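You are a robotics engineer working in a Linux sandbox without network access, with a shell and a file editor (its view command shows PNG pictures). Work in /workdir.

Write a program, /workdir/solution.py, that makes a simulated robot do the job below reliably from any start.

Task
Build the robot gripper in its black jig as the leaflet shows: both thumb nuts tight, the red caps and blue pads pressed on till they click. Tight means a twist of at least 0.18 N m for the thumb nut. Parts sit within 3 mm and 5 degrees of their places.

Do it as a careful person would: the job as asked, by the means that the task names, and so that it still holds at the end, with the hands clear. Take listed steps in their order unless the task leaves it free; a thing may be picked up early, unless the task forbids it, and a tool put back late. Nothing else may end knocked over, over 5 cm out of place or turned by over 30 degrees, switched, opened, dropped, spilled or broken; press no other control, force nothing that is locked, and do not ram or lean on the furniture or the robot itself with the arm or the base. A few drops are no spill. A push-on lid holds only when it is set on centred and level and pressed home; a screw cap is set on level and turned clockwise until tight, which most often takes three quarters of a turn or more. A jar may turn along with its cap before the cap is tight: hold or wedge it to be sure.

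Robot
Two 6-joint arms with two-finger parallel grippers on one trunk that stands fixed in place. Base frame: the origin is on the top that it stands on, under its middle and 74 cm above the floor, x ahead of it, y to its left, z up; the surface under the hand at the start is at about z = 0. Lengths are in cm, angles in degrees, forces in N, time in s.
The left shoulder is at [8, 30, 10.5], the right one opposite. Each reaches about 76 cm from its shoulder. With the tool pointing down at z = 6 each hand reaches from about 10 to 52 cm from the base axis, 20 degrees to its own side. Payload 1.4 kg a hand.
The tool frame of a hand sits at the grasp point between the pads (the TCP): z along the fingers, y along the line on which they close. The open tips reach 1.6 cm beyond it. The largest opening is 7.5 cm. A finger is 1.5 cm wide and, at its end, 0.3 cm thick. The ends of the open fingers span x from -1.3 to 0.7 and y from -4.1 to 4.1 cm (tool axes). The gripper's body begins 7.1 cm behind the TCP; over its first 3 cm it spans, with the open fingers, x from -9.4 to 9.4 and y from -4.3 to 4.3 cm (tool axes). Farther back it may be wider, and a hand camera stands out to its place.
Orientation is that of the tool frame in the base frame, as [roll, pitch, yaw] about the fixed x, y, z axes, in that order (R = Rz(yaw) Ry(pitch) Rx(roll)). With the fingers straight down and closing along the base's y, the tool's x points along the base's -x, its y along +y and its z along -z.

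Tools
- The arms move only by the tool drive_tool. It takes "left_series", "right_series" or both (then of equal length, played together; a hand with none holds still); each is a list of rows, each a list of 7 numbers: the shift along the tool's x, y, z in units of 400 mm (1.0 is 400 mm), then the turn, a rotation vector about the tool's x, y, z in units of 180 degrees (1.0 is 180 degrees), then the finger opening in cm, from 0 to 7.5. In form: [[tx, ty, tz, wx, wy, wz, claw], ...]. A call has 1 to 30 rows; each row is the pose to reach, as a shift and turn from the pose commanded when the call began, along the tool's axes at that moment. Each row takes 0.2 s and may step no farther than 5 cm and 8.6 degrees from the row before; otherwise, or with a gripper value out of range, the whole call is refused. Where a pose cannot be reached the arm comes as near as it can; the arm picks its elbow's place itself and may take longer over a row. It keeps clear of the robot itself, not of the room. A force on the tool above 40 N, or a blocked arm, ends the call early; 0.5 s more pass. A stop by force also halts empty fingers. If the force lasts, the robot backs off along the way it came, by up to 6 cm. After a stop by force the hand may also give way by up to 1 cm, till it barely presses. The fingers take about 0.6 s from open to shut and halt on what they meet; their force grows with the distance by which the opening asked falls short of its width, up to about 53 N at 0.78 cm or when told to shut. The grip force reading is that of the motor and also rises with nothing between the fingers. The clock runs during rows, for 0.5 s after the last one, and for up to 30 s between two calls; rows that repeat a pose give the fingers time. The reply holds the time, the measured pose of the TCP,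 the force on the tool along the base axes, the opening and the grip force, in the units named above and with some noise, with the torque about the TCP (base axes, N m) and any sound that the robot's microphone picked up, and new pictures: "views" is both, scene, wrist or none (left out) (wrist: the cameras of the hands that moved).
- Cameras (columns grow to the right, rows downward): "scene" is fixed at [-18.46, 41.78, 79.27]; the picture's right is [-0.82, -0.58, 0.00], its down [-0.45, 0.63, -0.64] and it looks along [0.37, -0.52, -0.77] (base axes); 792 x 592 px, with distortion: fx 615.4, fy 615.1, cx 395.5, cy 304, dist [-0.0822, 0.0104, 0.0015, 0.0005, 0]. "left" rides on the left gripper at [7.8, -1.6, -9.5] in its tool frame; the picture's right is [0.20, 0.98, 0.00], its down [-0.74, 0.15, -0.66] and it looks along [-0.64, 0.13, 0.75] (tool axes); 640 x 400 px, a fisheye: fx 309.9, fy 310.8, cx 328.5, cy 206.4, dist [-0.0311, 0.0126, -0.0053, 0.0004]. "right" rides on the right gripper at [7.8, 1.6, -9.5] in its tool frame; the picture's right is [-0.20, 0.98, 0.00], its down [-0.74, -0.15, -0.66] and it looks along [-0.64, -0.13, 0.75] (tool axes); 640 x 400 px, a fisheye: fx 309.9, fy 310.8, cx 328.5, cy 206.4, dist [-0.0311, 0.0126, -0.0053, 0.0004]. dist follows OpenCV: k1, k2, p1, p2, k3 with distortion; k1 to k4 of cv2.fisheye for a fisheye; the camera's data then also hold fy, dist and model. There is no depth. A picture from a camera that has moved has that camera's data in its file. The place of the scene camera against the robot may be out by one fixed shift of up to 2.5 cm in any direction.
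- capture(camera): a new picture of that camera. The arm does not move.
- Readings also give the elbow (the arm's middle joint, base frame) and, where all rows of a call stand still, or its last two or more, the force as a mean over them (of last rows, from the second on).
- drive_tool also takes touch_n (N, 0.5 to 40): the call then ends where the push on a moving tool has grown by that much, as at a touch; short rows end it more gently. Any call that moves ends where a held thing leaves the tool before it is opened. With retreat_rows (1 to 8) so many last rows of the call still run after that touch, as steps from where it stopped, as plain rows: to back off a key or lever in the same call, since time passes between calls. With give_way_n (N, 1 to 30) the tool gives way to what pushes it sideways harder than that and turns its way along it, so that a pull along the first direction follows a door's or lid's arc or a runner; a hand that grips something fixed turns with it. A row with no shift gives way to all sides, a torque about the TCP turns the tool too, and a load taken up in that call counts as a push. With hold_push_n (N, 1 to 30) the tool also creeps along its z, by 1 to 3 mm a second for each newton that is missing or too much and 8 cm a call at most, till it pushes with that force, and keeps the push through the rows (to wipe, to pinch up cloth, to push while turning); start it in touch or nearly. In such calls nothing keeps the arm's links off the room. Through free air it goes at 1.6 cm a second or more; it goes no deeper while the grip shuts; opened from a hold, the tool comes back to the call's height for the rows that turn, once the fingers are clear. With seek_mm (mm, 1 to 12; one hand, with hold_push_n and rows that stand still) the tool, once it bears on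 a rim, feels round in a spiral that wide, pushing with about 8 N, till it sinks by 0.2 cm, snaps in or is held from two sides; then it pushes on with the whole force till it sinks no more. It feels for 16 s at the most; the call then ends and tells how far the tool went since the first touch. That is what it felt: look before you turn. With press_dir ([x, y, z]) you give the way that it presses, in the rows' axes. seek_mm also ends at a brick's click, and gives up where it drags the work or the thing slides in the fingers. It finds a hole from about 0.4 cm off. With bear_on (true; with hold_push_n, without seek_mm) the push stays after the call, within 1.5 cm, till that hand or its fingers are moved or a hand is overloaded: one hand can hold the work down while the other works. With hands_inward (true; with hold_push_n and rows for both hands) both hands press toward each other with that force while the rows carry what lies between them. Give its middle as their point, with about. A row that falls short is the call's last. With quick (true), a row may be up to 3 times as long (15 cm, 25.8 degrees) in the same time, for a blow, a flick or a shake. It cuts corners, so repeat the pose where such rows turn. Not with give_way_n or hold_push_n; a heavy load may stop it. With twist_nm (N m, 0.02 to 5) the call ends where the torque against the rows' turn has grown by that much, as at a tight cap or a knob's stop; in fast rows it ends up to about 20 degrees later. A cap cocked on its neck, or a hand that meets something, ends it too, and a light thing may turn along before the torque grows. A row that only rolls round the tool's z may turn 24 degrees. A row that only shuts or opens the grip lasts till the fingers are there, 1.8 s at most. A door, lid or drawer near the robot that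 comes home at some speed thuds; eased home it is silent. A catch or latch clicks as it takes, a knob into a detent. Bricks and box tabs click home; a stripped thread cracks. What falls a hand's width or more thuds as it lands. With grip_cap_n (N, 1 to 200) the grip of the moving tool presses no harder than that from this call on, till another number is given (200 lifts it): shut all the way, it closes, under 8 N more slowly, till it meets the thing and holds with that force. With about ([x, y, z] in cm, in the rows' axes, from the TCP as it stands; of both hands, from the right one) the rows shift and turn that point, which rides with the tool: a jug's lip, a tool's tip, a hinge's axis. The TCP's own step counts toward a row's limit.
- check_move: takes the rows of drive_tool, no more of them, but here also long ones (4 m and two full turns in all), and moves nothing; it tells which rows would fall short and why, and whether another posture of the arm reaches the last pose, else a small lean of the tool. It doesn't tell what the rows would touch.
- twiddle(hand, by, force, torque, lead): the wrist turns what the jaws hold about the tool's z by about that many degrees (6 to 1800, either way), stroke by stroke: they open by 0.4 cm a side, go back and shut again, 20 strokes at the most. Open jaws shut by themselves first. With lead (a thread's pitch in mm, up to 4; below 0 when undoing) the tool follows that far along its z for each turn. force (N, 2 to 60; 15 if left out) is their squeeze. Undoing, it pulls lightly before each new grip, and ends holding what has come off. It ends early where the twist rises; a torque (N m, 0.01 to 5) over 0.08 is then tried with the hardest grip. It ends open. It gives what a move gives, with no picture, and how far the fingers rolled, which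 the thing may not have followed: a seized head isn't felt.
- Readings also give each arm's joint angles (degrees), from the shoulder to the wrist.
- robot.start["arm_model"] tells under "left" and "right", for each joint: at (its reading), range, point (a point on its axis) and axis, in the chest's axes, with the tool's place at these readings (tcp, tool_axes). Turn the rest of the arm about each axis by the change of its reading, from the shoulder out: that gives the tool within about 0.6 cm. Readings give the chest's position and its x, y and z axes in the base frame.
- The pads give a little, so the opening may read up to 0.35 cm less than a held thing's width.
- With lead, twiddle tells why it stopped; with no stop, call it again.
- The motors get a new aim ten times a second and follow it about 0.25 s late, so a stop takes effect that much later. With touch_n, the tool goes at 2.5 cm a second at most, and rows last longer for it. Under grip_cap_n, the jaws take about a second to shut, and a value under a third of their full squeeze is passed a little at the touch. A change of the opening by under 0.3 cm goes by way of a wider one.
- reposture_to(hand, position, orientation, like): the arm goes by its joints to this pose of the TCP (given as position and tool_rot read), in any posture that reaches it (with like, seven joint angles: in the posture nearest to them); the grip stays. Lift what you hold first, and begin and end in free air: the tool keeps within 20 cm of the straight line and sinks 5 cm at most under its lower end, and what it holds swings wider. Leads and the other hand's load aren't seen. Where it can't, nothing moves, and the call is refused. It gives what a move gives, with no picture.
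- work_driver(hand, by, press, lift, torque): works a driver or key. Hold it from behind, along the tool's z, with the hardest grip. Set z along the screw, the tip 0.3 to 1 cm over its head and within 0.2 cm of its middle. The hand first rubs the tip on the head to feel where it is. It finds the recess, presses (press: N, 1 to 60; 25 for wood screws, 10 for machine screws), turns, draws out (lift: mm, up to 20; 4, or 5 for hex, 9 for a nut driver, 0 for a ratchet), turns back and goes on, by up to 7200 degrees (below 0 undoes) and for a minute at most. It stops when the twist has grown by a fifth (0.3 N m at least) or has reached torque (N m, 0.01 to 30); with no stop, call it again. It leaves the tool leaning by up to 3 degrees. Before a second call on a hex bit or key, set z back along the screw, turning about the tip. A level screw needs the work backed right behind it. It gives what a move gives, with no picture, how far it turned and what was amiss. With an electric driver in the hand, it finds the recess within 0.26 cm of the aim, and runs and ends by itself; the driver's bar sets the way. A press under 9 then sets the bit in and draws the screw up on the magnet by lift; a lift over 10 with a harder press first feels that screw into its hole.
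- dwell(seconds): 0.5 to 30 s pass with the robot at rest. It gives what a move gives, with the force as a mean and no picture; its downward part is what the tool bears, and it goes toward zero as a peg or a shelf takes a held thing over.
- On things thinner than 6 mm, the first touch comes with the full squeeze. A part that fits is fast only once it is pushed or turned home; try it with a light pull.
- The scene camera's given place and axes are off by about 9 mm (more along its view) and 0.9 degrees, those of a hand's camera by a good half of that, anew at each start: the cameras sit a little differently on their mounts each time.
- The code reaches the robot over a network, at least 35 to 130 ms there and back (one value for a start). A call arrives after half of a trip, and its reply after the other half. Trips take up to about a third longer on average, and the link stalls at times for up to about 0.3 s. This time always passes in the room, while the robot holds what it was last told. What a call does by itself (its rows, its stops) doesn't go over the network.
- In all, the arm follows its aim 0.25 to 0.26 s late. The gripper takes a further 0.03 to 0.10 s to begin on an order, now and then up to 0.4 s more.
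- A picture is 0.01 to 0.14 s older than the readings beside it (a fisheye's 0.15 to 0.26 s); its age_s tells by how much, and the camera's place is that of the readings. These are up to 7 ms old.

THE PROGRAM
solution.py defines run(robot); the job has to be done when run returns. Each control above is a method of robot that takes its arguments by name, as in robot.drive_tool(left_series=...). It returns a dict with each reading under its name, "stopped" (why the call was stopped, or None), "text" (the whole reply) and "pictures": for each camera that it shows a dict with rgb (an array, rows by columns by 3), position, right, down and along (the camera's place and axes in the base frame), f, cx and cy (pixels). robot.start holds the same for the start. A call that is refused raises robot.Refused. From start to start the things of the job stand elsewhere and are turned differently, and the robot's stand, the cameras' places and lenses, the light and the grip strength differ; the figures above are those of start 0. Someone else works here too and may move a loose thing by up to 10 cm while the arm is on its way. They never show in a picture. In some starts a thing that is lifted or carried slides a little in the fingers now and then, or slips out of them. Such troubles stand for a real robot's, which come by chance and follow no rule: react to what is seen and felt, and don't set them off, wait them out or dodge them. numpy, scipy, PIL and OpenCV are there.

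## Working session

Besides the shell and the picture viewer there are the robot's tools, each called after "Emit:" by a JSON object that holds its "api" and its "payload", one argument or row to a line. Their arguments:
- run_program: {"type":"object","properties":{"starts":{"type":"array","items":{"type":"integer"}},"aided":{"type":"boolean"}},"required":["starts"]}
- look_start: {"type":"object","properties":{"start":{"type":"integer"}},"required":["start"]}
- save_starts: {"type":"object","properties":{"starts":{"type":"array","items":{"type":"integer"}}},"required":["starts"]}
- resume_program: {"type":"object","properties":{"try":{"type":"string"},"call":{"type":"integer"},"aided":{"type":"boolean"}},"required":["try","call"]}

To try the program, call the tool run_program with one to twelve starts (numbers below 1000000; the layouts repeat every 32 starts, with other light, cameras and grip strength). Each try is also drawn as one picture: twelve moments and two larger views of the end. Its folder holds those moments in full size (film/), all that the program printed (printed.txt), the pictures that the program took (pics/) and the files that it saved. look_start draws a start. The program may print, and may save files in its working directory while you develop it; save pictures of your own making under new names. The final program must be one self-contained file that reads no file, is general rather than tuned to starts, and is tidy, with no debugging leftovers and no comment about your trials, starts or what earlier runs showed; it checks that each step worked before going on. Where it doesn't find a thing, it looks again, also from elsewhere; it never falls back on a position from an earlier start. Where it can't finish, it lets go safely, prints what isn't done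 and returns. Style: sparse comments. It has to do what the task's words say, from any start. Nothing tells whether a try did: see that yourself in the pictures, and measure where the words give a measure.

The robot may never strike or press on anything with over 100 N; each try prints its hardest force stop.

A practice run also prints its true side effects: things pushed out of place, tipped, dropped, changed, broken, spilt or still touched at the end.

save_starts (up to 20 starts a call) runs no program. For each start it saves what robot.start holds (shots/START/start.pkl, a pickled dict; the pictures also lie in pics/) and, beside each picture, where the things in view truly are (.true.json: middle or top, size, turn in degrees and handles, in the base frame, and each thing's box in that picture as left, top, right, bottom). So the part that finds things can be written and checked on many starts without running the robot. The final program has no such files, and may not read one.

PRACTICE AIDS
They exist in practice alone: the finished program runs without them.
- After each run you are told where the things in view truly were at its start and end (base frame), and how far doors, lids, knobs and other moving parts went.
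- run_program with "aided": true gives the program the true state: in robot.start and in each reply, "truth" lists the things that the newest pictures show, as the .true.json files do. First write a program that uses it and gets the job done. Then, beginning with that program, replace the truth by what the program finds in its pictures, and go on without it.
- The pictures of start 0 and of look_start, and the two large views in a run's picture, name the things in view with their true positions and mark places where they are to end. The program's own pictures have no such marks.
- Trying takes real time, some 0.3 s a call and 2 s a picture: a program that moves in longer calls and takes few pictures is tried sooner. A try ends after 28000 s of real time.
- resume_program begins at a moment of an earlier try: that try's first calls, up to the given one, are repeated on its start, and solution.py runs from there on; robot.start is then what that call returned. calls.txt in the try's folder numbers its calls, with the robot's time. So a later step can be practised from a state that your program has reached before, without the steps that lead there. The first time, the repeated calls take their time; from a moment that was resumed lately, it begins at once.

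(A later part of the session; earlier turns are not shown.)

```bash
cd /workdir; cat src/a_geom.py src/b_cam.py src/c_edges.py src/d_models.py
```

```text
from functools import lru_cache

import cv2
import numpy as np
from scipy import ndimage
from scipy.spatial import ConvexHull
from scipy.spatial.distance import cdist
from scipy.spatial.transform import Rotation

rad, deg, norm = np.radians, np.degrees, np.linalg.norm


# ---------------------------------------------------------------- poses (cm, degrees)

def shift(x=0.0, y=0.0, z=0.0):
    T = np.eye(4)
    T[:3, 3] = x, y, z
    return T


def turn(axis, angle):
    c, s = np.cos(rad(angle)), np.sin(rad(angle))
    i, j = (axis + 1) % 3, (axis + 2) % 3
    T = np.eye(4)
    T[i, i], T[i, j], T[j, i], T[j, j] = c, -s, s, c
    return T


def flat(x, y, yaw=0.0, z=0.0):
    return shift(x, y, z) @ turn(2, yaw)


def inv(T):
    out = np.eye(4)
    out[:3, :3] = T[:3, :3].T
    out[:3, 3] = -T[:3, :3].T @ T[:3, 3]
    return out


def apply(T, points):
    return np.asarray(points, float) @ T[:3, :3].T + T[:3, 3]


def from_vec(v):
    T = np.eye(4)
    T[:3, :3] = cv2.Rodrigues(rad(np.asarray(v[3:6], float)))[0]
    T[:3, 3] = v[:3]
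    return T


def to_vec(T):
    return np.r_[T[:3, 3], Rotation.from_matrix(T[:3, :3]).as_rotvec(degrees=True)]


def yaw_of(T):
    return deg(np.arctan2(T[1, 0], T[0, 0]))


def tilt_of(T):
    return deg(np.arccos(min(1.0, abs(T[2, 2]))))


def wrap(angle, period=360.0):
    return (angle + period / 2) % period - period / 2


def heading(angle):
    return np.array([np.cos(rad(angle)), np.sin(rad(angle))])


DOWN = turn(1, 180)


def tool_pose(p, yaw, pitch=0.0, roll=0.0):
    """Fingers down; the camera looks towards `yaw`, and `pitch` swings the fingers that way."""
    return shift(*p) @ turn(2, yaw) @ turn(1, -pitch) @ turn(0, roll) @ DOWN


# ---------------------------------------------------------------- arm kinematics

UPPER, FORE, WRIST, HAND = 26.4, (24.5, 6.0), 7.4, (4.4, 0.0, 16.63)


class Chain:
    """One arm's links. Joints: azimuth, shoulder, elbow, wrist pitch, wrist lean, roll."""

    def __init__(self, side):
        self.base = np.array([6.0, 30.0 * side, 10.5])
        swing = sorted((148.0 * side, -173.0 * side))
        self.low = np.array([swing[0], -88, 2, -88, -88, -118.0])
        self.high = np.array([swing[1], 118, 175, 88, 88, 118.0])

    def frames(self, q):
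        f1 = shift(*self.base) @ turn(2, q[0])
        f2 = f1 @ shift(2) @ turn(1, q[1])
        f3 = f2 @ shift(z=UPPER) @ turn(1, q[2] - 90)
        f4 = f3 @ shift(FORE[0], 0, FORE[1]) @ turn(1, q[3] - 90)
        f5 = f4 @ shift(z=-WRIST) @ turn(0, q[4])
        f6 = f5 @ turn(2, q[5])
        return np.array([f1, f2, f3, f4, f5, f6, f6 @ DOWN @ shift(*HAND)])

    def fk(self, q):
        return self.frames(q)[-1]

    def ik(self, T):
        p = T[:3, 3] - T[:3, :3] @ HAND - self.base
        azimuth = deg(np.arctan2(p[1], p[0]))
        R = turn(2, -azimuth) @ T @ DOWN
        pitch = np.arctan2(R[0, 2], R[2, 2])
        lean, roll = -np.arcsin(np.clip(R[1, 2], -1, 1)), np.arctan2(R[1, 0], R[1, 1])
        r, z = np.hypot(p[0], p[1]) - 2 + WRIST * np.sin(pitch), p[2] + WRIST * np.cos(pitch)
        fore, d = np.hypot(*FORE), np.hypot(r, z)
        if not 5 < d < UPPER + fore:
            return None
        shoulder = np.arctan2(r, z) - np.arccos((UPPER ** 2 + d * d - fore ** 2) / (2 * UPPER * d))
        elbow = np.pi - np.arccos((UPPER ** 2 + fore ** 2 - d * d) / (2 * UPPER * fore)) + np.arctan2(FORE[1], FORE[0])
        return np.r_[azimuth, deg([shoulder, elbow, pitch + np.pi - shoulder - elbow, lean, roll])]

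    def slack(self, q):
        """Degrees left to the nearest joint limit or to a stretched elbow."""
        return -90.0 if q is None else min((q - self.low).min(), (self.high - q).min(), q[2] - 26)


# ---------------------------------------------------------------- cameras

class Lens:
    def __init__(self, picture):
        self.f = np.array([picture["f"], picture["fy"]])
        self.c = np.array([picture["cx"], picture["cy"]])
        self.k = np.asarray(picture["dist"], float)
        self.fisheye = picture["model"] == "fisheye"
        self.size = picture["rgb"].shape[1::-1]

    def project(self, p):
        x, y, z = p[..., 0], p[..., 1], p[..., 2]
        k = self.k
        if self.fisheye:
            r = np.hypot(x, y) + 1e-9
            t = np.minimum(np.arctan2(r, z), 1.6)
            s = t * t
            g = t * (1 + s * (k[0] + s * (k[1] + s * (k[2] + s * k[3])))) / r
            return np.stack([x * g, y * g], -1) * self.f + self.c
        z = np.maximum(z, 1e-3)
        x, y = x / z, y / z
        s = np.minimum(x * x + y * y, 1.5)
        g = 1 + s * (k[0] + s * (k[1] + s * k[4]))
        return np.stack([x * g + 2 * k[2] * x * y + k[3] * (s + 2 * x * x),
                         y * g + 2 * k[3] * x * y + k[2] * (s + 2 * y * y)], -1) * self.f + self.c

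    def rays(self, pixels):
        pixels = np.asarray(pixels, float)
        K = np.array([[self.f[0], 0, self.c[0]], [0, self.f[1], self.c[1]], [0, 0, 1]])
        undo = cv2.fisheye.undistortPoints if self.fisheye else cv2.undistortPoints
        xy = undo(pixels.reshape(-1, 1, 2), K, self.k).reshape(pixels.shape)
        d = np.concatenate([xy, np.ones_like(xy[..., :1])], -1)
        return d / norm(d, axis=-1, keepdims=True)


def camera_pose(position, right, along):
    T = shift(*position)
    T[:3, :3] = Rotation.from_matrix(np.array([right, np.cross(along, right), along], float).T).as_matrix()
    return T


def camera_mount(side):
    return camera_pose((7.8, -1.6 * side, -9.4), (0.2028 * side, 0.9792, 0), (-0.6433, 0.1333 * side, 0.7539))


def read_pose(reply, hand):
    T = shift(*reply[hand + "_position"])
    T[:3, :3] = Rotation.from_euler("xyz", reply[hand + "_tool_rot"], degrees=True).as_matrix()
    return T


def sample(image, pixels):
    p = pixels.reshape(-1, 2).astype(np.float32)
    n = len(p)
    p = np.vstack([p, np.zeros((-n % 512, 2), np.float32)]).reshape(-1, 512, 2)
    out = cv2.remap(image, p, None, cv2.INTER_LINEAR, borderMode=cv2.BORDER_REPLICATE)
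    return out.reshape(-1, *image.shape[2:])[:n].reshape(pixels.shape[:-1] + image.shape[2:])


# ---------------------------------------------------------------- shapes and their outlines

PAD = 64
ANY, DARK, BRIGHT, LINE = 0, 1, -1, 2   # what lies inside an edge; LINE is a thin bright mark


def arc(centre, r, a0=0.0, a1=360.0, n=20):
    return np.asarray(centre) + r * heading(np.linspace(a0, a1, n, endpoint=a1 - a0 < 360)).T


def rounded(x0, x1, y0, y1, r):
    corners = (x1 - r, y1 - r), (x0 + r, y1 - r), (x0 + r, y0 + r), (x1 - r, y0 + r)
    return np.vstack([arc(c, r, 90 * i, 90 * i + 90, 5 if r else 1) for i, c in enumerate(corners)])


def stadium(a, b, r):
    way = deg(np.arctan2(b[1] - a[1], b[0] - a[0]))
    return np.vstack([arc(b, r, way - 90, way + 90, 11), arc(a, r, way + 90, way + 270, 11)])


def lifted(outline, z):
    return np.c_[outline, np.full(len(outline), float(z))]


class Shape:
    """Convex solids and surface marks, with points sampled along their edges."""

    def __init__(self, step=0.2):
        self.step = step
        self.solids, self.corners, self.rows = [], [], []

    def edge(self, a, b, na, nb, kind, crease):
        length = norm(b - a)
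        n = max(1, int(length / self.step + 0.37))
        for t in (np.arange(n) + 0.5) / n:
            self.rows.append([*(a + t * (b - a)), *((b - a) / length), *na, *nb,
                              kind, crease, length / n / 0.2, len(self.solids)])

    def hull(self, points, kind=ANY, crease=True, drawn=True):
        hull = ConvexHull(points)
        p, normals = hull.points, hull.equations[:, :3]
        edges = {}
        for i, face in enumerate(hull.simplices):
            for k, j in enumerate(hull.neighbors[i]):
                if i < j and normals[i] @ normals[j] < 0.9999:
                    edges[tuple(sorted(np.delete(face, k)))] = normals[i], normals[j]
        for (a, b), (na, nb) in sorted(edges.items()) if drawn else ():
            self.edge(p[a], p[b], na, nb, kind, crease and na @ nb < 0.5)
        self.solids.append(np.unique(hull.equations.round(5), axis=0))
        self.corners.append(p[hull.vertices])
        return self

    def prism(self, outline, z0, z1, **how):
        return self.hull(np.vstack([lifted(outline, z0), lifted(outline, z1)]), **how)

    def post(self, centre, r, z0, z1, taper=0.0, **how):
        rings = [lifted(arc(centre, r), z0), lifted(arc(centre, r), z1 - taper)]
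        return self.hull(np.vstack(rings + [lifted(arc(centre, r - taper), z1)] * (taper > 0)), **how)

    def mark(self, outline, z, kind=ANY, closed=True, plane=np.eye(4)):
        p, up = apply(plane, lifted(outline, z)), plane[:3, 2]
        for a, b in zip(p, np.roll(p, -1, 0)) if closed else zip(p, p[1:]):
            self.edge(a, b, np.cross(b - a, up) / norm(b - a), up, kind, 2)
        return self

    def done(self):
        r = np.array(self.rows).reshape(-1, 16)
        keep = np.ones(len(r), bool)
        for i, planes in enumerate(self.solids):
            for a, b in ((r[:, 6:9], r[:, 9:12]), (r[:, 9:12], r[:, 6:9])):
                inside = ((r[:, :3] + 0.06 * a - 0.03 * b) @ planes[:, :3].T + planes[:, 3] < 0).all(1)
                keep &= ~inside | (r[:, 15] == i) | (r[:, 13] == 2)
        r = r[keep]
        self.p, self.t, self.na, self.nb = r[:, :3], r[:, 3:6], r[:, 6:9], r[:, 9:12]
        self.kind, self.crease, self.weight = r[:, 12], r[:, 13], r[:, 14]
        self.planes = np.vstack(self.solids)
        self.starts = np.cumsum([0] + [len(s) for s in self.solids[:-1]])
        self.points = np.vstack(self.corners)
        self.centre = (self.points.min(0) + self.points.max(0)) / 2
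        self.radius = norm(self.points - self.centre, axis=1).max()
        return self

    def distance(self, points):
        """A lower bound of each point's distance from the shape; below zero inside it."""
        return np.maximum.reduceat(points @ self.planes[:, :3].T + self.planes[:, 3], self.starts, 1).min(1)

    def hides(self, eye, points, grow=-0.02):
        """Which of the points this shape hides from the eye (both in its own frame)."""
        at_eye = self.planes[:, :3] @ eye + self.planes[:, 3] - grow
        at_point = points @ self.planes[:, :3].T + self.planes[:, 3] - grow
        cross = at_eye / (at_eye - at_point + 1e-12)
        enter = np.where(at_eye > 0, np.where(at_point > 0, 2.0, cross), 0.0)
        leave = np.where((at_eye <= 0) & (at_point > 0), cross, 1.0)
        return (np.maximum.reduceat(enter, self.starts, 1) < np.minimum.reduceat(leave, self.starts, 1)).any(1)


class Picture:
    def __init__(self, picture):
        self.rgb = picture["rgb"]
        self.lens = Lens(picture)
        self.given = camera_pose(picture["position"], picture["right"], picture["along"])
        mix = np.array([[0.33, 0.45, 0.22], [0.9, -0.9, 0.0], [0.45, 0.45, -0.9]], np.float32)
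        self.colour = cv2.transform(cv2.GaussianBlur(self.rgb.astype(np.float32), (0, 0), 0.6), mix)
        self.maps = None

    def edge_maps(self):
        """How much of an edge each pixel lies on or beside, for twelve directions."""
        if self.maps is None:
            scale = np.sqrt(self.colour[..., :1] / 100 + 0.2) * 8
            gx, gy = (cv2.Sobel(self.colour, -1, *d) / scale for d in ((1, 0), (0, 1)))
            xx, xy, yy = (cv2.GaussianBlur((a * b).sum(2), (0, 0), 0.8) for a, b in ((gx, gx), (gx, gy), (gy, gy)))
            strength = np.maximum(((xx - yy) ** 2 + 4 * xy ** 2) ** 0.25 - 1.5, 0)
            strength /= strength + 4
            double = np.arctan2(2 * xy, xx - yy)
            self.maps = np.zeros((12, strength.shape[0] + 2 * PAD, strength.shape[1] + 2 * PAD), np.float32)
            for k in range(12):
                m = strength * np.maximum(np.cos(double - np.float32(k * np.pi / 6)), 0) ** 2
                self.maps[k, PAD:-PAD, PAD:-PAD] = cv2.GaussianBlur(cv2.dilate(m, np.ones((2, 2))), (0, 0), 1.0)
        return self.maps

    def shows(self, uv, margin=4):
        w, h = self.lens.size
        ok = (uv > margin).all(-1) & (uv < np.array([w, h]) - 1 - margin).all(-1)
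        return ok & (norm(uv - self.lens.c, axis=-1) < 312 - margin) if self.lens.fisheye else ok


class Trace:
    """The edges of a shape that a picture should show, and the picture's edges near them.

    `pose` and the poses of the `blockers` (shape, pose, margin) are in the camera's frame.
    """

    def __init__(self, picture, shape, pose, blockers=(), every=1):
        self.picture = picture
        eye = inv(pose)[:3, 3]
        sight = eye - shape.p
        fa, fb = (shape.na * sight).sum(1), (shape.nb * sight).sum(1)
        rim = (fa * fb < 0) & (shape.crease < 2)
        drawn = rim | (shape.crease == 1) & (fa > 0) & (fb > 0) | (shape.crease == 2) & (fb > 0)
        i = np.flatnonzero(drawn)[::every]
        self.whole = shape.weight[i].sum()
        i = i[picture.shows(picture.lens.project(apply(pose, shape.p[i])))]
        i = i[~shape.hides(eye, shape.p[i])]
        for other, place, margin in blockers:
            back = inv(place)
            i = i[~other.hides(back[:3, 3], apply(back @ pose, shape.p[i]), margin)]
        self.index, self.p, self.weight, self.rim = i, shape.p[i], shape.weight[i], rim[i]
        mark = shape.crease[i] == 2
        self.kind = np.where(self.rim | mark, shape.kind[i], ANY)
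        self.uv = self.pixels(pose)
        along = picture.lens.project(apply(pose, self.p + 0.01 * shape.t[i])) - self.uv
        self.along = along / (norm(along, axis=1, keepdims=True) + 1e-9)
        self.normal = self.along[:, ::-1] * (1, -1)
        out = shape.na[i] + shape.nb[i] * ~mark[:, None]
        out = picture.lens.project(apply(pose, self.p + 0.01 * out)) - self.uv
        self.normal *= np.where((out * self.normal).sum(1) < 0, -1, 1)[:, None]
        self.ways = np.round(np.arctan2(self.normal[:, 1], self.normal[:, 0]) * 12 / np.pi).astype(int) % 12
        self.weight = self.weight * np.clip(norm(along, axis=1) * 100 * norm(sight[i], axis=1)
                                            / picture.lens.f[0], 0, 1)

    def pixels(self, pose):
        return self.picture.lens.project(apply(pose, self.p))

    def slide(self, reach):
        """The shift in the picture that lays the outline best on edges, and its score."""
        maps = self.picture.edge_maps()
        total = np.zeros((2 * reach + 1, 2 * reach + 1), np.float32)
        for k, (u, v), w in zip(self.ways, np.round(self.uv + 0.5).astype(int) + PAD, self.weight.astype(np.float32)):
            total += w * maps[k, v - reach:v + reach + 1, u - reach:u + reach + 1]
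        v, u = np.unravel_index(total.argmax(), total.shape)
        return np.array([u - reach, v - reach], float), total[v, u] / (self.weight.sum() + 1)

    def scores(self, uv):
        """How well the outline lies on edges for each set of pixels."""
        u, v = np.moveaxis(np.clip(np.round(uv + 0.5), -PAD, self.picture.lens.size).astype(int) + PAD, -1, 0)
        return self.picture.edge_maps()[self.ways, v, u] @ self.weight / (self.weight.sum() + 1)

    def profile(self, reach):
        """Edge strength at whole pixels along each normal."""
        s = np.arange(-reach - 2, reach + 3)
        at = self.uv[:, None] + s[:, None] * self.normal[:, None]
        c = sum(sample(self.picture.colour, at + k * self.along[:, None]) for k in (-1.2, 0, 1.2)) / 3
        slope = (c[:, 3:-1] - c[:, 1:-3]) / 2
        light = c[..., 0]
        ridge = light[:, 2:-2] - np.maximum(light[:, :-4], light[:, 4:]) / 2 - (light[:, :-4] + light[:, 4:]) / 4
        kind = self.kind[:, None]
        strength = np.where(kind == ANY, norm(slope, axis=2), np.where(kind == LINE, ridge, slope[..., 0] * kind))
        return strength, np.sqrt(light[:, 2:-2] / 100 + 0.2)

    def search(self, reach):
        strength, scale = self.profile(reach + 1)
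        a, b, c = strength[:, :-2], strength[:, 1:-1], strength[:, 2:]
        peak = np.where((b > a) & (b >= c), b / scale[:, 1:-1], 0)
        place = np.arange(-reach, reach + 1) + 0.5 * (a - c) / np.minimum(a - 2 * b + c, -1e-6)
        best = np.argsort(-peak, axis=1)[:, :4]
        self.offsets = np.clip(np.take_along_axis(place, best, 1), -reach - 1, reach + 1)
        peak = np.maximum(np.take_along_axis(peak, best, 1) - 1.5, 0)
        self.strengths = peak / (peak + 5) * np.sqrt(peak / (peak[:, :1] + 1e-6))
        return self

    def moved(self, pose):
        return ((self.pixels(pose) - self.uv) * self.normal).sum(1)

    def match(self, moved, spread):
        """Each point's distance to its likely edge, and how likely that edge is."""
        gap = self.offsets - moved[:, None]
        like = self.strengths * np.exp(-0.5 * (gap / spread) ** 2)
        total = like.sum(1)
        return (like * gap).sum(1) / (total + 1e-9), total / (total + 0.15)

    def support(self, pose):
        """The share of the outline in view that lies on an edge of the picture."""
        return float(self.weight @ self.match(self.moved(pose), 0.8)[1] / (self.weight.sum() + 1e-9))


class Fit:
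    """A shape's pose in a camera's frame, refined on the picture's edges.

    `prior` and `info` are inverse covariances of a small move in the shape's own frame.
    """

    def __init__(self, picture, shape, pose, prior, blockers=(), reaches=(6, 3), mean=None):
        mean = pose if mean is None else mean
        steps = np.diag([0.01, 0.01, 0.01, 0.1, 0.1, 0.1])
        self.info, self.support, self.seen, self.pose = np.zeros((6, 6)), 0.0, 0.0, pose
        for reach in reaches:
            self.trace = trace = Trace(picture, shape, pose, blockers)
            if len(trace.p) < 6:
                return
            trace.search(reach)
            J = np.stack([trace.moved(pose @ from_vec(d)) / d.sum() for d in steps], 1)
            for spread in np.geomspace(reach / 2, max(0.7, reach / 6), 6):
                gap, trust = trace.match(trace.moved(pose), spread)
                w = trace.weight * trust * 0.5 / max(1.0, spread)
                self.info = J.T @ (J * w[:, None])
                pull = J.T @ (w * gap) - prior @ to_vec(inv(mean) @ pose)
                pose = pose @ from_vec(np.linalg.solve(self.info + prior, pull))
        self.pose, self.support, self.seen = pose, trace.support(pose), trace.weight.sum()


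def sure(*sigmas):
    return np.diag(1 / np.square(np.array(sigmas, float)))


def panned(picture, pose, uv, step):
    """The pose after a turn about the camera that moves pixel uv by step."""
    a, b = picture.lens.rays([uv, uv + step])
    return from_vec(np.r_[0, 0, 0, deg(np.cross(a, b))]) @ pose


# ---------------------------------------------------------------- the kit

PALM_Y, KNUCKLE, POSTS = -5.66, (3.735, 1.69), ((0.0, 0.0), (3.105, -1.2))
HOLES, STUD, PEGS = ((1.6, 1.505), (4.705, 0.305)), (2.92, -1.385), ((1.553, -0.6), (0.0, 2.78))
PITCH, BLADE_Y = 3.6, 6.04


def both(points):
    return [(m * x, y) for x, y in points for m in (1, -1)]


def jig_shape():
    s = Shape(0.3).prism(rounded(-9.477, 9.477, -10.722, 10.722, 0.66), -0.83, 0, kind=DARK, crease=False)
    for m in (1, -1):
        s.mark(rounded(m * 3.734 - 0.851, m * 3.734 + 0.851, 2.52, 9.4, 0.31), 0, LINE)
        s.mark(stadium((m * 3.738, 1.682), (m * 6.846, 0.495), 0.947), 0, LINE)
        bar = (5.921, 0.35), (5.986, 0.6), (6.28, 0.6)
        s.hull([(m * x, PALM_Y + y, z) for y in (-2.55, 2.55) for x, z in bar], BRIGHT, False)
        for k in (1, -1):
            bar = (2.594, 0.35), (2.765, 0.6), (2.973, 0.6)
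            s.hull([(m * x, PALM_Y + k * y, z) for x in (3.61, 5.865) for y, z in bar], BRIGHT, False)
            s.mark(arc((m * 8.322, k * 9.57), 0.458, n=12), 0.27, BRIGHT)
    for peg in both(np.add(PEGS, KNUCKLE)):
        s.mark(arc(peg, 0.29, n=10), 0.605, BRIGHT)
    s.mark(np.array([(-1.2, -8.3), (-1.2, -9.043), (1.2, -9.043), (1.2, -8.3)]), 0, LINE, False)
    return s.done()


def palm_shape():
    outline = rounded(-5.785, 5.785, -2.487, 2.487, 0.49)
    s = Shape().prism(outline, 0, 1.39, drawn=False).mark(outline, 1.39)
    s.prism(rounded(-1.56, 1.56, -2.49, -1.755, 0), 1.39, 2.38)
    s.prism(rounded(-0.9, 0.9, -3.3, -2.49, 0), 0.1, 2.0, drawn=False)
    for hole in both(HOLES):
        s.mark(arc(hole, 0.497), 1.39)
    for stud in both([STUD]):
        s.post(stud, 0.61, 1.39, 2.43).post(stud, 0.296, 2.43, 4.0)
    return s.done()


def finger_shape(m):
    posts = np.multiply(POSTS, (m, 1))
    s = Shape().prism(stadium(*posts, 0.895), 0.03, 1.34).prism(rounded(-0.8, 0.8, 0, 4.28, 0), 0.03, 1.34)
    s.prism(rounded(-0.8, 0.8, 4.28, 7.6, 0), 0.03, 0.55).prism(rounded(-0.24, 0.24, 5.03, 7.05, 0), 0.55, 1.84)
    for post, peg in zip(posts, np.multiply(PEGS, (m, 1))):
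        s.post(post, 0.393, 1.34, 3.27, 0.08).mark(arc(peg, 0.352), 1.34)
    return s.done()


def cover_shape():
    s = Shape().prism(rounded(-5.78, 5.78, -2.485, 2.485, 0.51), 0.05, 0.76, crease=False)
    for hole, r in zip(both([*HOLES, STUD]), (0.46, 0.46, 0.46, 0.46, 0.365, 0.365)):
        s.mark(arc(hole, r), 0.76)
    return s.done()


def link_shape():
    s = Shape().prism(stadium((0, -3.115), (0, 3.115), 0.777), 0.08, 0.9, crease=False)
    return s.mark(arc((0, 3.112), 0.465), 0.9).mark(arc((0, -3.112), 0.465), 0.9).done()


def rack_shape():
    outline = rounded(-6.99, 6.99, -1.795, 1.795, 0.48)
    s = Shape().prism(outline, 0, 1.6, drawn=False).mark(outline, 1.6)
    for k in range(4):
        s.mark(arc(((k - 1.5) * PITCH, 0), 0.555), 1.6)
    return s.done()


def leaflet_shape(half=21.0):
    s = Shape(1.0).hull([(x, y, z) for x in (-half, half) for y, z in ((0, 0), (15, 26), (20, 0))], drawn=False)
    s.prism(rounded(-half, half, -1, 0, 0), 0, 0.8, drawn=False)
    face = turn(0, 60)
    s.mark(rounded(-half, half, 0, 30, 0), 0.05, plane=face)
    s.mark(rounded(10.78, 19.56, 1.54, 11.6, 0), 0.05, DARK, plane=face)
    for left in (-19.6, 18.8), (-9.5, 17.5), (0.5, 17.6), (10.6, 17.7), (-19.6, 4.3), (-9.5, 4.1), (0.5, 5.7):
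        s.mark(np.add(left, [(0, 0), (5.9, -1.85), (9, 2.8), (3.1, 4.65)]), 0.05, DARK, plane=face)
    return s.done()


@lru_cache(None)
def jaw_shape(opening):
    s = Shape()
    rings = ((0.6, -0.6), (0, 0.27), 1.31), ((0.6, -2.91), (0.07, 0.755), -1.35), ((0.63, -6.75), (0.35, 2.46), -5.5)
    for m in (1, -1):
        tip, neck, root = ([(x, m * (opening / 2 + y), z) for x in xs for y in ys] for xs, ys, z in rings)
        s.hull(tip + neck, DARK, False).hull(neck + root, DARK, False)
    half = max(4.4, opening / 2 + 3)
    return s.prism(rounded(-11, 0.9, -half, half, 0), -10, -5.3, drawn=False).done()


SHAPES = {
    "jig": jig_shape(), "palm": palm_shape(), "right finger": finger_shape(1), "left finger": finger_shape(-1),
    "cover": cover_shape(), "link": link_shape(), "rack": rack_shape(), "leaflet": leaflet_shape(),
    "pin": Shape().post((0, 0), 0.385, 0, 3.28, 0.08).done(),
    "pad": Shape().prism(rounded(-0.752, 0.752, -1.502, 1.502, 0.19), 0.08, 1.86, crease=False).done(),
    "cap": Shape().post((0, 0), 0.735, 0.08, 1.22, crease=False).done(),
    "nut": Shape().post((0, 0), 1.26, 0.56, 1.48, crease=False).post((0, 0), 0.7, 0, 0.56, drawn=False)
                  .mark(arc((0, 0), 0.33), 1.48).done(),
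}
```

```bash
cd /workdir; cat src/e_calib.py src/f_arms.py
```

```text
# ---------------------------------------------------------------- calibration

JIG = shift(z=0.8)
MASSES = ((1, (0, 0, 13), 1.0), (2, (12, 0, 6), 0.9), (3, (2, 0, -5), 0.4), (5, (0, 0, -5), 1.05))
AXES = 2, 1, 1, 1, 0, 2


def twists(frames, axes, T):
    """How a turn of one degree about each of these axes moves T, in T's own frame."""
    a = np.array([f[:3, k] for f, k in zip(frames, axes)])
    arm = T[:3, 3] - np.array([f[:3, 3] for f in frames])
    return np.c_[rad(np.cross(a, arm)) @ T[:3, :3], a @ T[:3, :3]].T


def carried(A, B):
    """Turns a small move of frame A into the move of B, which rides on it (each in its own frame)."""
    return np.c_[np.r_[B[:3, :3].T @ A[:3, :3], np.zeros((3, 3))], twists([A] * 3, range(3), B)]


class Calibration:
    """Finds where the robot stands in the jig's frame, and for each arm what its readings leave out.

    An arm has 6 joint offsets, 3 sags, 6 plays, 6 numbers for its camera's mount and 5 for its foot.
    """

    MEAN = np.r_[np.zeros(6), 0.0, 0.0, 0.5, -0.1, [-0.04] * 5, np.zeros(11)]
    SIGMA = np.r_[2.5, 2, 2, 4, 3, 3, 0.3, 0.3, 0.5, [0.05] * 6, 0.6, 0.6, 0.6, 1, 1, 1, 0.5, 0.5, 0.5, 0.7, 0.7]
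    LOOSE = np.array([0.07, 0.05, 0.05, 0.1, 0.1, 0.1])

    def __init__(self):
        self.chains = Chain(1), Chain(-1)
        self.mean = np.r_[self.MEAN, self.MEAN, 0, 0, 0]
        self.prior = sure(*self.SIGMA, *self.SIGMA, 3, 3, 5)
        self.cov, self.sights = np.linalg.inv(self.prior), []
        self.adopt(self.mean.copy())

    def own(self, i):
        return self.x[26 * i:26 * i + 26]

    def adopt(self, x):
        self.x, self.stand = x, flat(*x[-3:])
        self.mounts = [camera_mount(1 - 2 * i) @ from_vec(self.own(i)[15:21]) for i in (0, 1)]
        bases = [shift(*chain.base[:2]) for chain in self.chains]
        self.feet = [self.stand @ b @ from_vec(np.r_[self.own(i)[21:], 0]) @ inv(b) for i, b in enumerate(bases)]

    def expect_jig(self, pose):
        """Start from this place of the jig in the robot's base frame."""
        stand = inv(flat(*pose[:2, 3], yaw_of(pose)))
        self.mean[-3:] = *stand[:2, 3], yaw_of(stand)
        self.adopt(np.r_[self.x[:-3], self.mean[-3:]])

    def terms(self, i, q, lash):
        frames = self.chains[i].frames(q)
        sag = np.zeros((6, 3))
        for link, centre, mass in MASSES:
            for j in range(1, min(link, 3) + 1):
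                lever = (apply(frames[link], centre) - frames[j][:3, 3]) @ frames[0][:3, 0]
                sag[j, j - 1] += 0.0981 * mass * lever
        return np.c_[np.eye(6), sag, np.diag(lash)]

    def error(self, i, q, lash):
        return self.terms(i, q, lash) @ self.own(i)[:15]

    def tool(self, i, q, lash):
        return self.feet[i] @ self.chains[i].fk(q + self.error(i, q, lash))

    def joints_for(self, i, tool, lash=np.zeros(6)):
        """The joint readings at which the tool truly has this pose."""
        true = self.chains[i].ik(inv(self.feet[i]) @ tool)
        return None if true is None else true - self.error(i, true - self.own(i)[:6], lash)

    def jacobians(self, i, q, terms, seen):
        """Where a thing seen from the camera lies, and how joints and parameters move it."""
        frames = self.feet[i] @ self.chains[i].frames(q + terms @ self.own(i)[:15])
        camera = frames[-1] @ self.mounts[i]
        place = camera @ seen
        by_joint = twists(frames[:6], AXES, place)
        by_foot = carried(self.feet[i] @ shift(*self.chains[i].base[:2]), place)[:, :5]
        J = np.zeros((6, len(self.x)))
        J[:, 26 * i:26 * i + 26] = np.c_[by_joint @ terms, carried(camera, place), by_foot]
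        J[:, -3:] = carried(shift(*self.stand[:3, 3]), place)[:, [0, 1, 5]]
        return place, (by_joint * self.LOOSE ** 2) @ by_joint.T, J

    def doubt(self, i, q, lash, seen):
        """Covariance of a thing's place in the camera's frame, as the arm's model gives it."""
        _, loose, J = self.jacobians(i, q, self.terms(i, q, lash), seen)
        return J @ self.cov @ J.T + loose + 1e-4 * np.eye(6)

    def learn(self, what, i, q, lash, fit):
        """`what` was seen: the jig, the hand's own jaws, or a thing lying on the table."""
        cov = np.linalg.inv(fit.info + 1e-3 * np.eye(6)) + np.diag([4e-4] * 3 + [4e-3] * 3)
        self.sights.append((what, i, q, self.terms(i, q, lash), fit.pose, cov))
        for _ in range(2 if len(self.sights) < 8 else 1):
            H = self.improve()
        if len(self.sights) >= 36:
            self.prior, self.mean, self.sights = H, self.x.copy(), []

    def improve(self):
        H, g = self.prior.copy(), self.prior @ (self.mean - self.x)
        for what, i, q, terms, seen, cov in self.sights:
            place, loose, J = self.jacobians(i, q, terms, seen)
            rows = slice(0, 6)
            if what == "jaws":
                J *= np.isin(np.arange(len(self.x)) - 26 * i, range(15, 21))
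                gap = to_vec(inv(self.mounts[i] @ seen))
            elif what == "jig":
                cov, gap = cov + loose, to_vec(inv(place) @ JIG)
            else:
                rows = slice(2, 5)
                cov, gap = 2 * cov + loose, to_vec(inv(place) @ flat(*place[:2, 3], yaw_of(place)))
            J, gap, cov = J[rows], gap[rows], cov[rows, rows]
            W = np.linalg.inv(cov) / (1 + gap @ np.linalg.solve(cov + J @ self.cov @ J.T, gap) / 25)
            H += J.T @ W @ J
            g += J.T @ W @ gap
        self.cov = np.linalg.inv(H)
        self.adopt(self.x + self.cov @ g)
        return H


# ---------------------------------------------------------------- the bench and the arms

TIP = 1.45     # how far the fingertips reach beyond the TCP
ALOFT = 6.6    # whatever travels stays this high over the table
OPEN = 7.5

# Balls round the arm: link, centre and radius. The first seven lie next to its foot.
LINK_BALLS = np.array([
    (0, 0, 0, -6, 4.2), (0, 1.5, 0, 0, 4.8), *((1, 0, 0, z, 3.8) for z in (6, 11, 16)), (1, 0, 0, 21, 4.8),
    (1, 0, 0, 26.4, 5.3), (2, 4, 0, 5, 5), *((2, x, 0, 6, 3.5) for x in (10, 15, 20)), (2, 24.5, 0, 6, 4.3),
    (3, 4, 0, -6, 4), (4, 0, 0, 0, 4), (6, -4.4, 0, -12, 3.8), (6, 8.4, 0, -10.2, 3.0), (6, 3, 0, -12.5, 2.5),
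    *((6, x, y, -7.6, 2.2) for x in (-9, -6, -3, -0.8) for y in (-2.4, 2.4))])
JAW_BALLS = np.array([*((x, 1.3, -5.8, 1.5) for x in (-9.3, -6.5, -3.5, -0.6)), (-4.3, 0.8, -4, 1.1),
                      (-2.2, 0.5, -2.2, 1.0), (-0.4, 0.7, -3, 1.2), (-0.4, 0.2, -0.6, 0.9), (0, 0.1, 0.8, 0.65)])
POLE_BALLS = np.array([(0, 0, 2, 5.3), (0, 0, 7, 4.3), *((-z / 3, 0, 7 + z, 3) for z in range(4, 60, 4))])
FOOT_PLATE = Shape().prism(rounded(-3.6, 3.6, -10, 10, 0), 0, 0.6, drawn=False).done()


class Trouble(Exception):
    """A step did not work out; it may be tried again."""


class Thing:
    def __init__(self, kind, pose, quality=0.0):
        self.kind, self.shape, self.pose, self.quality = kind, SHAPES[kind], pose, quality

    @property
    def centre(self):
        return apply(self.pose, self.shape.centre)


class Bench:
    """What stands where, in the jig's frame with z = 0 on the table."""

    FREE = np.array([(-50, -32), (50, 30)])     # where parts are looked for
    BOUNDS = (Shape().prism(rounded(55, 99, -99, 99, 0), -9, 99, drawn=False)
              .prism(rounded(-199, 99, 39, 99, 0), -9, 99, drawn=False)
              .prism(rounded(-199, -49, 12, 99, 0), -9, 13, drawn=False).done())

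    def __init__(self):
        self.loose, self.built, self.emptied = [], [], []
        self.jig = Thing("jig", JIG)
        self.leaflet = Thing("leaflet", flat(-1, 17.5))
        self.leaflet.shape = leaflet_shape(29.0)    # kept wide until it has been seen

    def fill_rack(self, rack):
        """Takes a pin to stand in each slot that is not known to be empty."""
        slots = [rack.pose @ shift((k - 1.5) * PITCH, 0, 0.4) for k in range(4)]
        self.loose[:] = [t for t in self.loose if t.kind != "pin"]
        self.loose += [Thing("pin", s, 1.0) for s in slots if all(norm(s[:3, 3] - e) > 0.8 for e in self.emptied)]

    def distance(self, points):
        return np.minimum(self.BOUNDS.distance(points), self.leaflet.shape.distance(apply(inv(self.leaflet.pose), points)))

    def near(self, point, reach, but=()):
        return [t for t in self.loose + self.built if t not in but and norm(t.centre - point) < reach + t.shape.radius]

    def gap(self, shape, pose, others):
        """How far a shape at this pose stays from the other things."""
        gaps = [9.0]
        for thing in others:
            between = inv(thing.pose) @ pose
            gaps += [thing.shape.distance(apply(between, shape.p)).min(),
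                     shape.distance(apply(inv(between), thing.shape.p)).min()]
        return min(gaps)


class Arm:
    """Moves one arm by true poses in the jig's frame."""

    def __init__(self, robot, index, cal, bench):
        self.robot, self.index, self.cal, self.bench = robot, index, cal, bench
        self.name, self.chain = ("left", "right")[index], cal.chains[index]
        self.other = self.held = None   # `held` is a Thing posed in the tool's frame
        self.opening, self.trim, self.lash = OPEN, np.eye(4), np.zeros(6)
        self.q = self.rest = self.chain.ik(read_pose(robot.start, self.name))
        self.note(robot.start)

    def note(self, reply):
        self.reply, self.reading = reply, read_pose(reply, self.name)
        self.width = reply[self.name + "_grip_width"]
        q = self.chain.ik(self.reading)
        self.lash, self.q = np.clip(self.lash + (q - self.q) / 0.15, -1, 1), q

    @property
    def tool(self):
        return self.trim @ self.cal.tool(self.index, self.q, self.lash)

    @property
    def mount(self):
        return self.cal.mounts[self.index]

    @property
    def foot(self):
        return apply(self.cal.feet[self.index], self.chain.base)

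    @property
    def resting(self):
        return abs(self.q - self.rest).max() < 8

    def solve(self, tool, slack=2.5):
        q = self.cal.joints_for(self.index, inv(self.trim) @ tool, self.lash)
        return q if self.chain.slack(q) >= slack else None

    # -- keeping clear

    def balls(self, q, opening, held=None):
        frames = self.cal.feet[self.index] @ self.chain.frames(q + self.cal.own(self.index)[:6])
        f = frames[LINK_BALLS[:, 0].astype(int)]
        links = np.c_[np.einsum("nij,nj->ni", f[:, :3, :3], LINK_BALLS[:, 1:4]) + f[:, :3, 3], LINK_BALLS[:, 4]]
        jaw = JAW_BALLS + (0, opening / 2, 0, 0)
        hand = [jaw, jaw * (1, -1, 1, 1)]
        if held:
            points = held.shape.points[::max(1, len(held.shape.points) // 24)]
            hand.append(np.c_[apply(held.pose, points), np.full(len(points), 0.1)])
        hand = np.vstack(hand)
        return np.vstack([links, np.c_[apply(frames[-1], hand[:, :3]), hand[:, 3]]])

    def surroundings(self, other_q=None):
        pole = np.c_[apply(self.cal.stand, POLE_BALLS[:, :3]), POLE_BALLS[:, 3]]
        return np.vstack([pole, self.other.balls(self.other.q if other_q is None else other_q, self.other.width)])

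    def room(self, q, opening, held, around):
        """The arm's least distance from the room and the robot, and the height of its hand."""
        balls = self.balls(q, opening, held)
        own, hand, moving = balls[:7], balls[13:], balls[2:]
        gaps = [(self.bench.distance(moving[:, :3]) - moving[:, 3]).min()]
        gaps += [(cdist(a[:, :3], b[:, :3]) - a[:, 3:] - b[:, 3]).min() for a, b in ((moving, around), (hand, own))]
        return min(gaps), (hand[:, 2] - hand[:, 3]).min()

    def sees(self, q, points, picture):
        """How clearly, from 0 to 1, the hand's camera would show points of the table from these joints."""
        tool = self.cal.tool(self.index, q, self.lash)
        camera = tool @ self.mount
        eye, seen = camera[:3, 3], apply(inv(camera), points)
        ranges = norm(seen, axis=1)
        i = np.flatnonzero(picture.shows(picture.lens.project(seen), 8) & (ranges < 44) & (eye[2] > 0.4 * ranges))
        blockers = [(jaw_shape(round(self.width, 1)), tool, 0.3)] + [(FOOT_PLATE, self.cal.stand @ shift(6, y), 0.3) for y in (30, -30)]
        blockers += [(t.shape, t.pose, 0.5) for t in (self.bench.leaflet, self.bench.jig, *self.bench.built)]
        blockers += [(self.held.shape, tool @ self.held.pose, 0.3)] if self.held else []
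        for shape, pose, margin in blockers:
            i = i[~shape.hides(apply(inv(pose), eye), apply(inv(pose), points[i]), margin)]
        balls = np.vstack([self.surroundings(), self.balls(q, OPEN)[:7]])
        rays, centres = (points[i] - eye) / ranges[i, None], balls[:, :3] - eye
        ahead = rays @ centres.T
        along = np.clip(ahead, 0, ranges[i, None])
        i = i[((centres ** 2).sum(1) - 2 * along * ahead + along ** 2 > balls[:, 3] ** 2).all(1)]
        return np.isin(np.arange(len(points)), i) * np.clip(45 * eye[2] / ranges ** 2 - 0.2, 0.1, 0.93)

    def aloft(self, tool, opening, held, around, margin=0.8):
        """Joints that put the hand at travelling height over this pose, leaning it if need be."""
        out = tool[:3, 3] - self.foot
        across = np.array([out[1], -out[0], 0]) / np.hypot(*out[:2])
        for lean in (0, 6, 12, 18, 25, 33):
            T = shift(*tool[:3, 3]) @ from_vec(np.r_[0, 0, 0, lean * across]) @ shift(*-tool[:3, 3]) @ tool
            q = self.solve(T)
            if q is not None:
                q = self.solve(shift(z=max(0, ALOFT + 0.6 - self.room(q, opening, held, around)[1])) @ T)
            if q is not None and self.room(q, opening, held, around)[0] >= margin:
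                return q
        return None

    def ease(self, q, opening, around):
        """Small steps of the joints that take the arm away from whatever it is close to."""
        def comfort(q):
            room, height = self.room(q, opening, self.held, around)
            return min(room, 2.5) + min(height, ALOFT) - 9 * (self.chain.slack(q) < 2)
        way = [q]
        while len(way) < 9 and comfort(way[-1]) < 2.2 + ALOFT:
            q = max(way[-1] + 2.5 * np.vstack([np.eye(6), -np.eye(6)]), key=comfort)
            if comfort(q) < comfort(way[-1]) + 0.05:
                break
            way.append(q)
        return way

    def route(self, start, end, opening):
        """Joint waypoints from start to end that keep the arm clear and aloft."""
        around, rng = self.surroundings(), np.random.default_rng(0)
        (*leave, start), (*arrive, end) = (self.ease(q, opening, around) for q in (start, end))
        ends = np.array([self.room(q, opening, self.held, around) for q in (start, end)])
        least = np.minimum(ends.min(0) - 0.2, (2.0, ALOFT))

        def clear(a, b):
            steps = rng.permutation(np.linspace(0, 1, int(abs(b - a) @ (1, 1, 1, 0.6, 0.5, 0.3) / 4) + 3)[1:])
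            return all((self.room(a + t * (b - a), opening, self.held, around) >= least).all() for t in steps)

        if clear(start, end):
            return [*leave, start, end, *arrive[::-1]]
        for attempt in range(240):
            t = np.sort(rng.uniform(0, 1, (2, 6)), 0)[:1 + attempt % 2]
            scatter = rng.normal(size=6) * (3, 6, 6, 6, 2, 4) * (1 + attempt / 30) - (0, min(4 + attempt / 3, 30), 0, 0, 0, 0)
            vias = np.clip(start + t * (end - start) + scatter, self.chain.low + (3, 3, 30, 3, 3, 3), self.chain.high - 3)
            way = [start, *vias, end]
            if all(clear(a, b) for a, b in zip(way, way[1:])):
                return [*leave, *way, *arrive[::-1]]
        raise Trouble("no clear way for the %s arm" % self.name)

    # -- moving

    def drive(self, poses, opening=None, look=False, **how):
        """Plays poses, given as the readings would have them; returns why it stopped early, if it did."""
        self.opening = self.opening if opening is None else float(np.clip(opening, 0, OPEN))
        poses, origin = list(poses) + [poses[-1]] * 2 * look, self.reading
        while poses:
            part, poses = poses[:30], poses[30:]
            rows = [[*map(float, to_vec(inv(origin) @ T) / (40, 40, 40, 180, 180, 180)), self.opening] for T in part]
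            views = "wrist" if look and not poses else "none"
            reply = self.robot.drive_tool(**{self.name + "_series": rows}, views=views, **how)
            self.note(reply)
            self.other.note(reply)
            origin = part[-1]
            if reply["stopped"] or "out of reach" in reply["text"]:
                return reply["stopped"] or "out of reach"
        return None

    def play(self, way, speed=4.0, **how):
        """Goes through joint waypoints at `speed` cm a row, easing in and out."""
        dense = [self.q]
        for q in way:
            dense += list(np.linspace(dense[-1], q, int(abs(q - dense[-1]).max() / 3) + 2)[1:])
        poses = [self.chain.fk(q) for q in dense]
        steps = np.array([to_vec(inv(a) @ b) for a, b in zip(poses, poses[1:])])
        clock = np.r_[0, np.cumsum(np.maximum(norm(steps[:, :3], axis=1) / speed, norm(steps[:, 3:], axis=1) / 7.2) + 1e-9)]
        rows = int(np.ceil(clock[-1])) + (clock[-1] > 1.5)
        pace = np.ones(rows)
        pace[[0, -1]] = 0.5 if rows > 2 else 1
        ticks = np.cumsum(pace) / pace.sum() * clock[-1]
        path = np.array([np.interp(ticks, clock, column) for column in np.transpose(dense)]).T
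        stop = self.drive([self.chain.fk(q) for q in path], **how)
        for q in [] if stop else dense:
            self.lash = np.where(abs(path[-1] - q) > 0.8, np.sign(path[-1] - q), self.lash)
        return stop

    def line(self, start, end):
        step = to_vec(inv(start) @ end)
        way = [self.solve(start @ from_vec(t * step), 0.5) for t in np.linspace(0, 1, int(norm(step[:3])) + 2)[1:]]
        if any(q is None for q in way):
            raise Trouble("out of the %s arm's reach" % self.name)
        return way

    def move(self, tool, speed=1.5, **how):
        return self.play(self.line(self.tool, tool), speed, **how)

    def settle(self, tool, within=0.05, tries=6):
        """Nudges the soft arm until it stands at this pose; height matters least."""
        for _ in range(tries):
            now = self.tool
            off, askew = now[:3, 3] - tool[:3, 3], norm(to_vec(inv(tool) @ now)[3:])
            if norm(off[:2]) < within and abs(off[2]) < 0.15 and askew < 10 * within:
                return True
            self.move(tool)
        return False

    def press(self, force, rows=5, **how):
        """Sinks straight down until it bears on something with this force."""
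        return self.drive([self.reading] * rows, hold_push_n=force, press_dir=[*map(float, -self.tool[2, :3])], **how)

    def rise(self, height, **how):
        return self.drive([shift(z=height * t) @ self.reading for t in np.linspace(0, 1, int(abs(height)) + 2)[1:]], **how)

    def grip(self, opening):
        return self.drive([self.reading] * 2, opening)

    def travel(self, tool, opening=None, look=False):
        """Rises, goes round whatever is in the way and comes down to this pose."""
        self.trim = np.eye(4)
        width = self.width if self.held or opening is None else max(self.width, opening)
        around, last = self.surroundings(), self.solve(tool, 0.5)
        up, over = self.aloft(self.tool, width, self.held, around, -9), self.aloft(tool, width, self.held, around, 0)
        if last is None or over is None:
            raise Trouble("out of the %s arm's reach" % self.name)
        up = self.q if up is None else up
        stop = self.play([*self.route(up, over, width), last], opening=opening, look=look)
        if stop:
            raise Trouble(stop)
```

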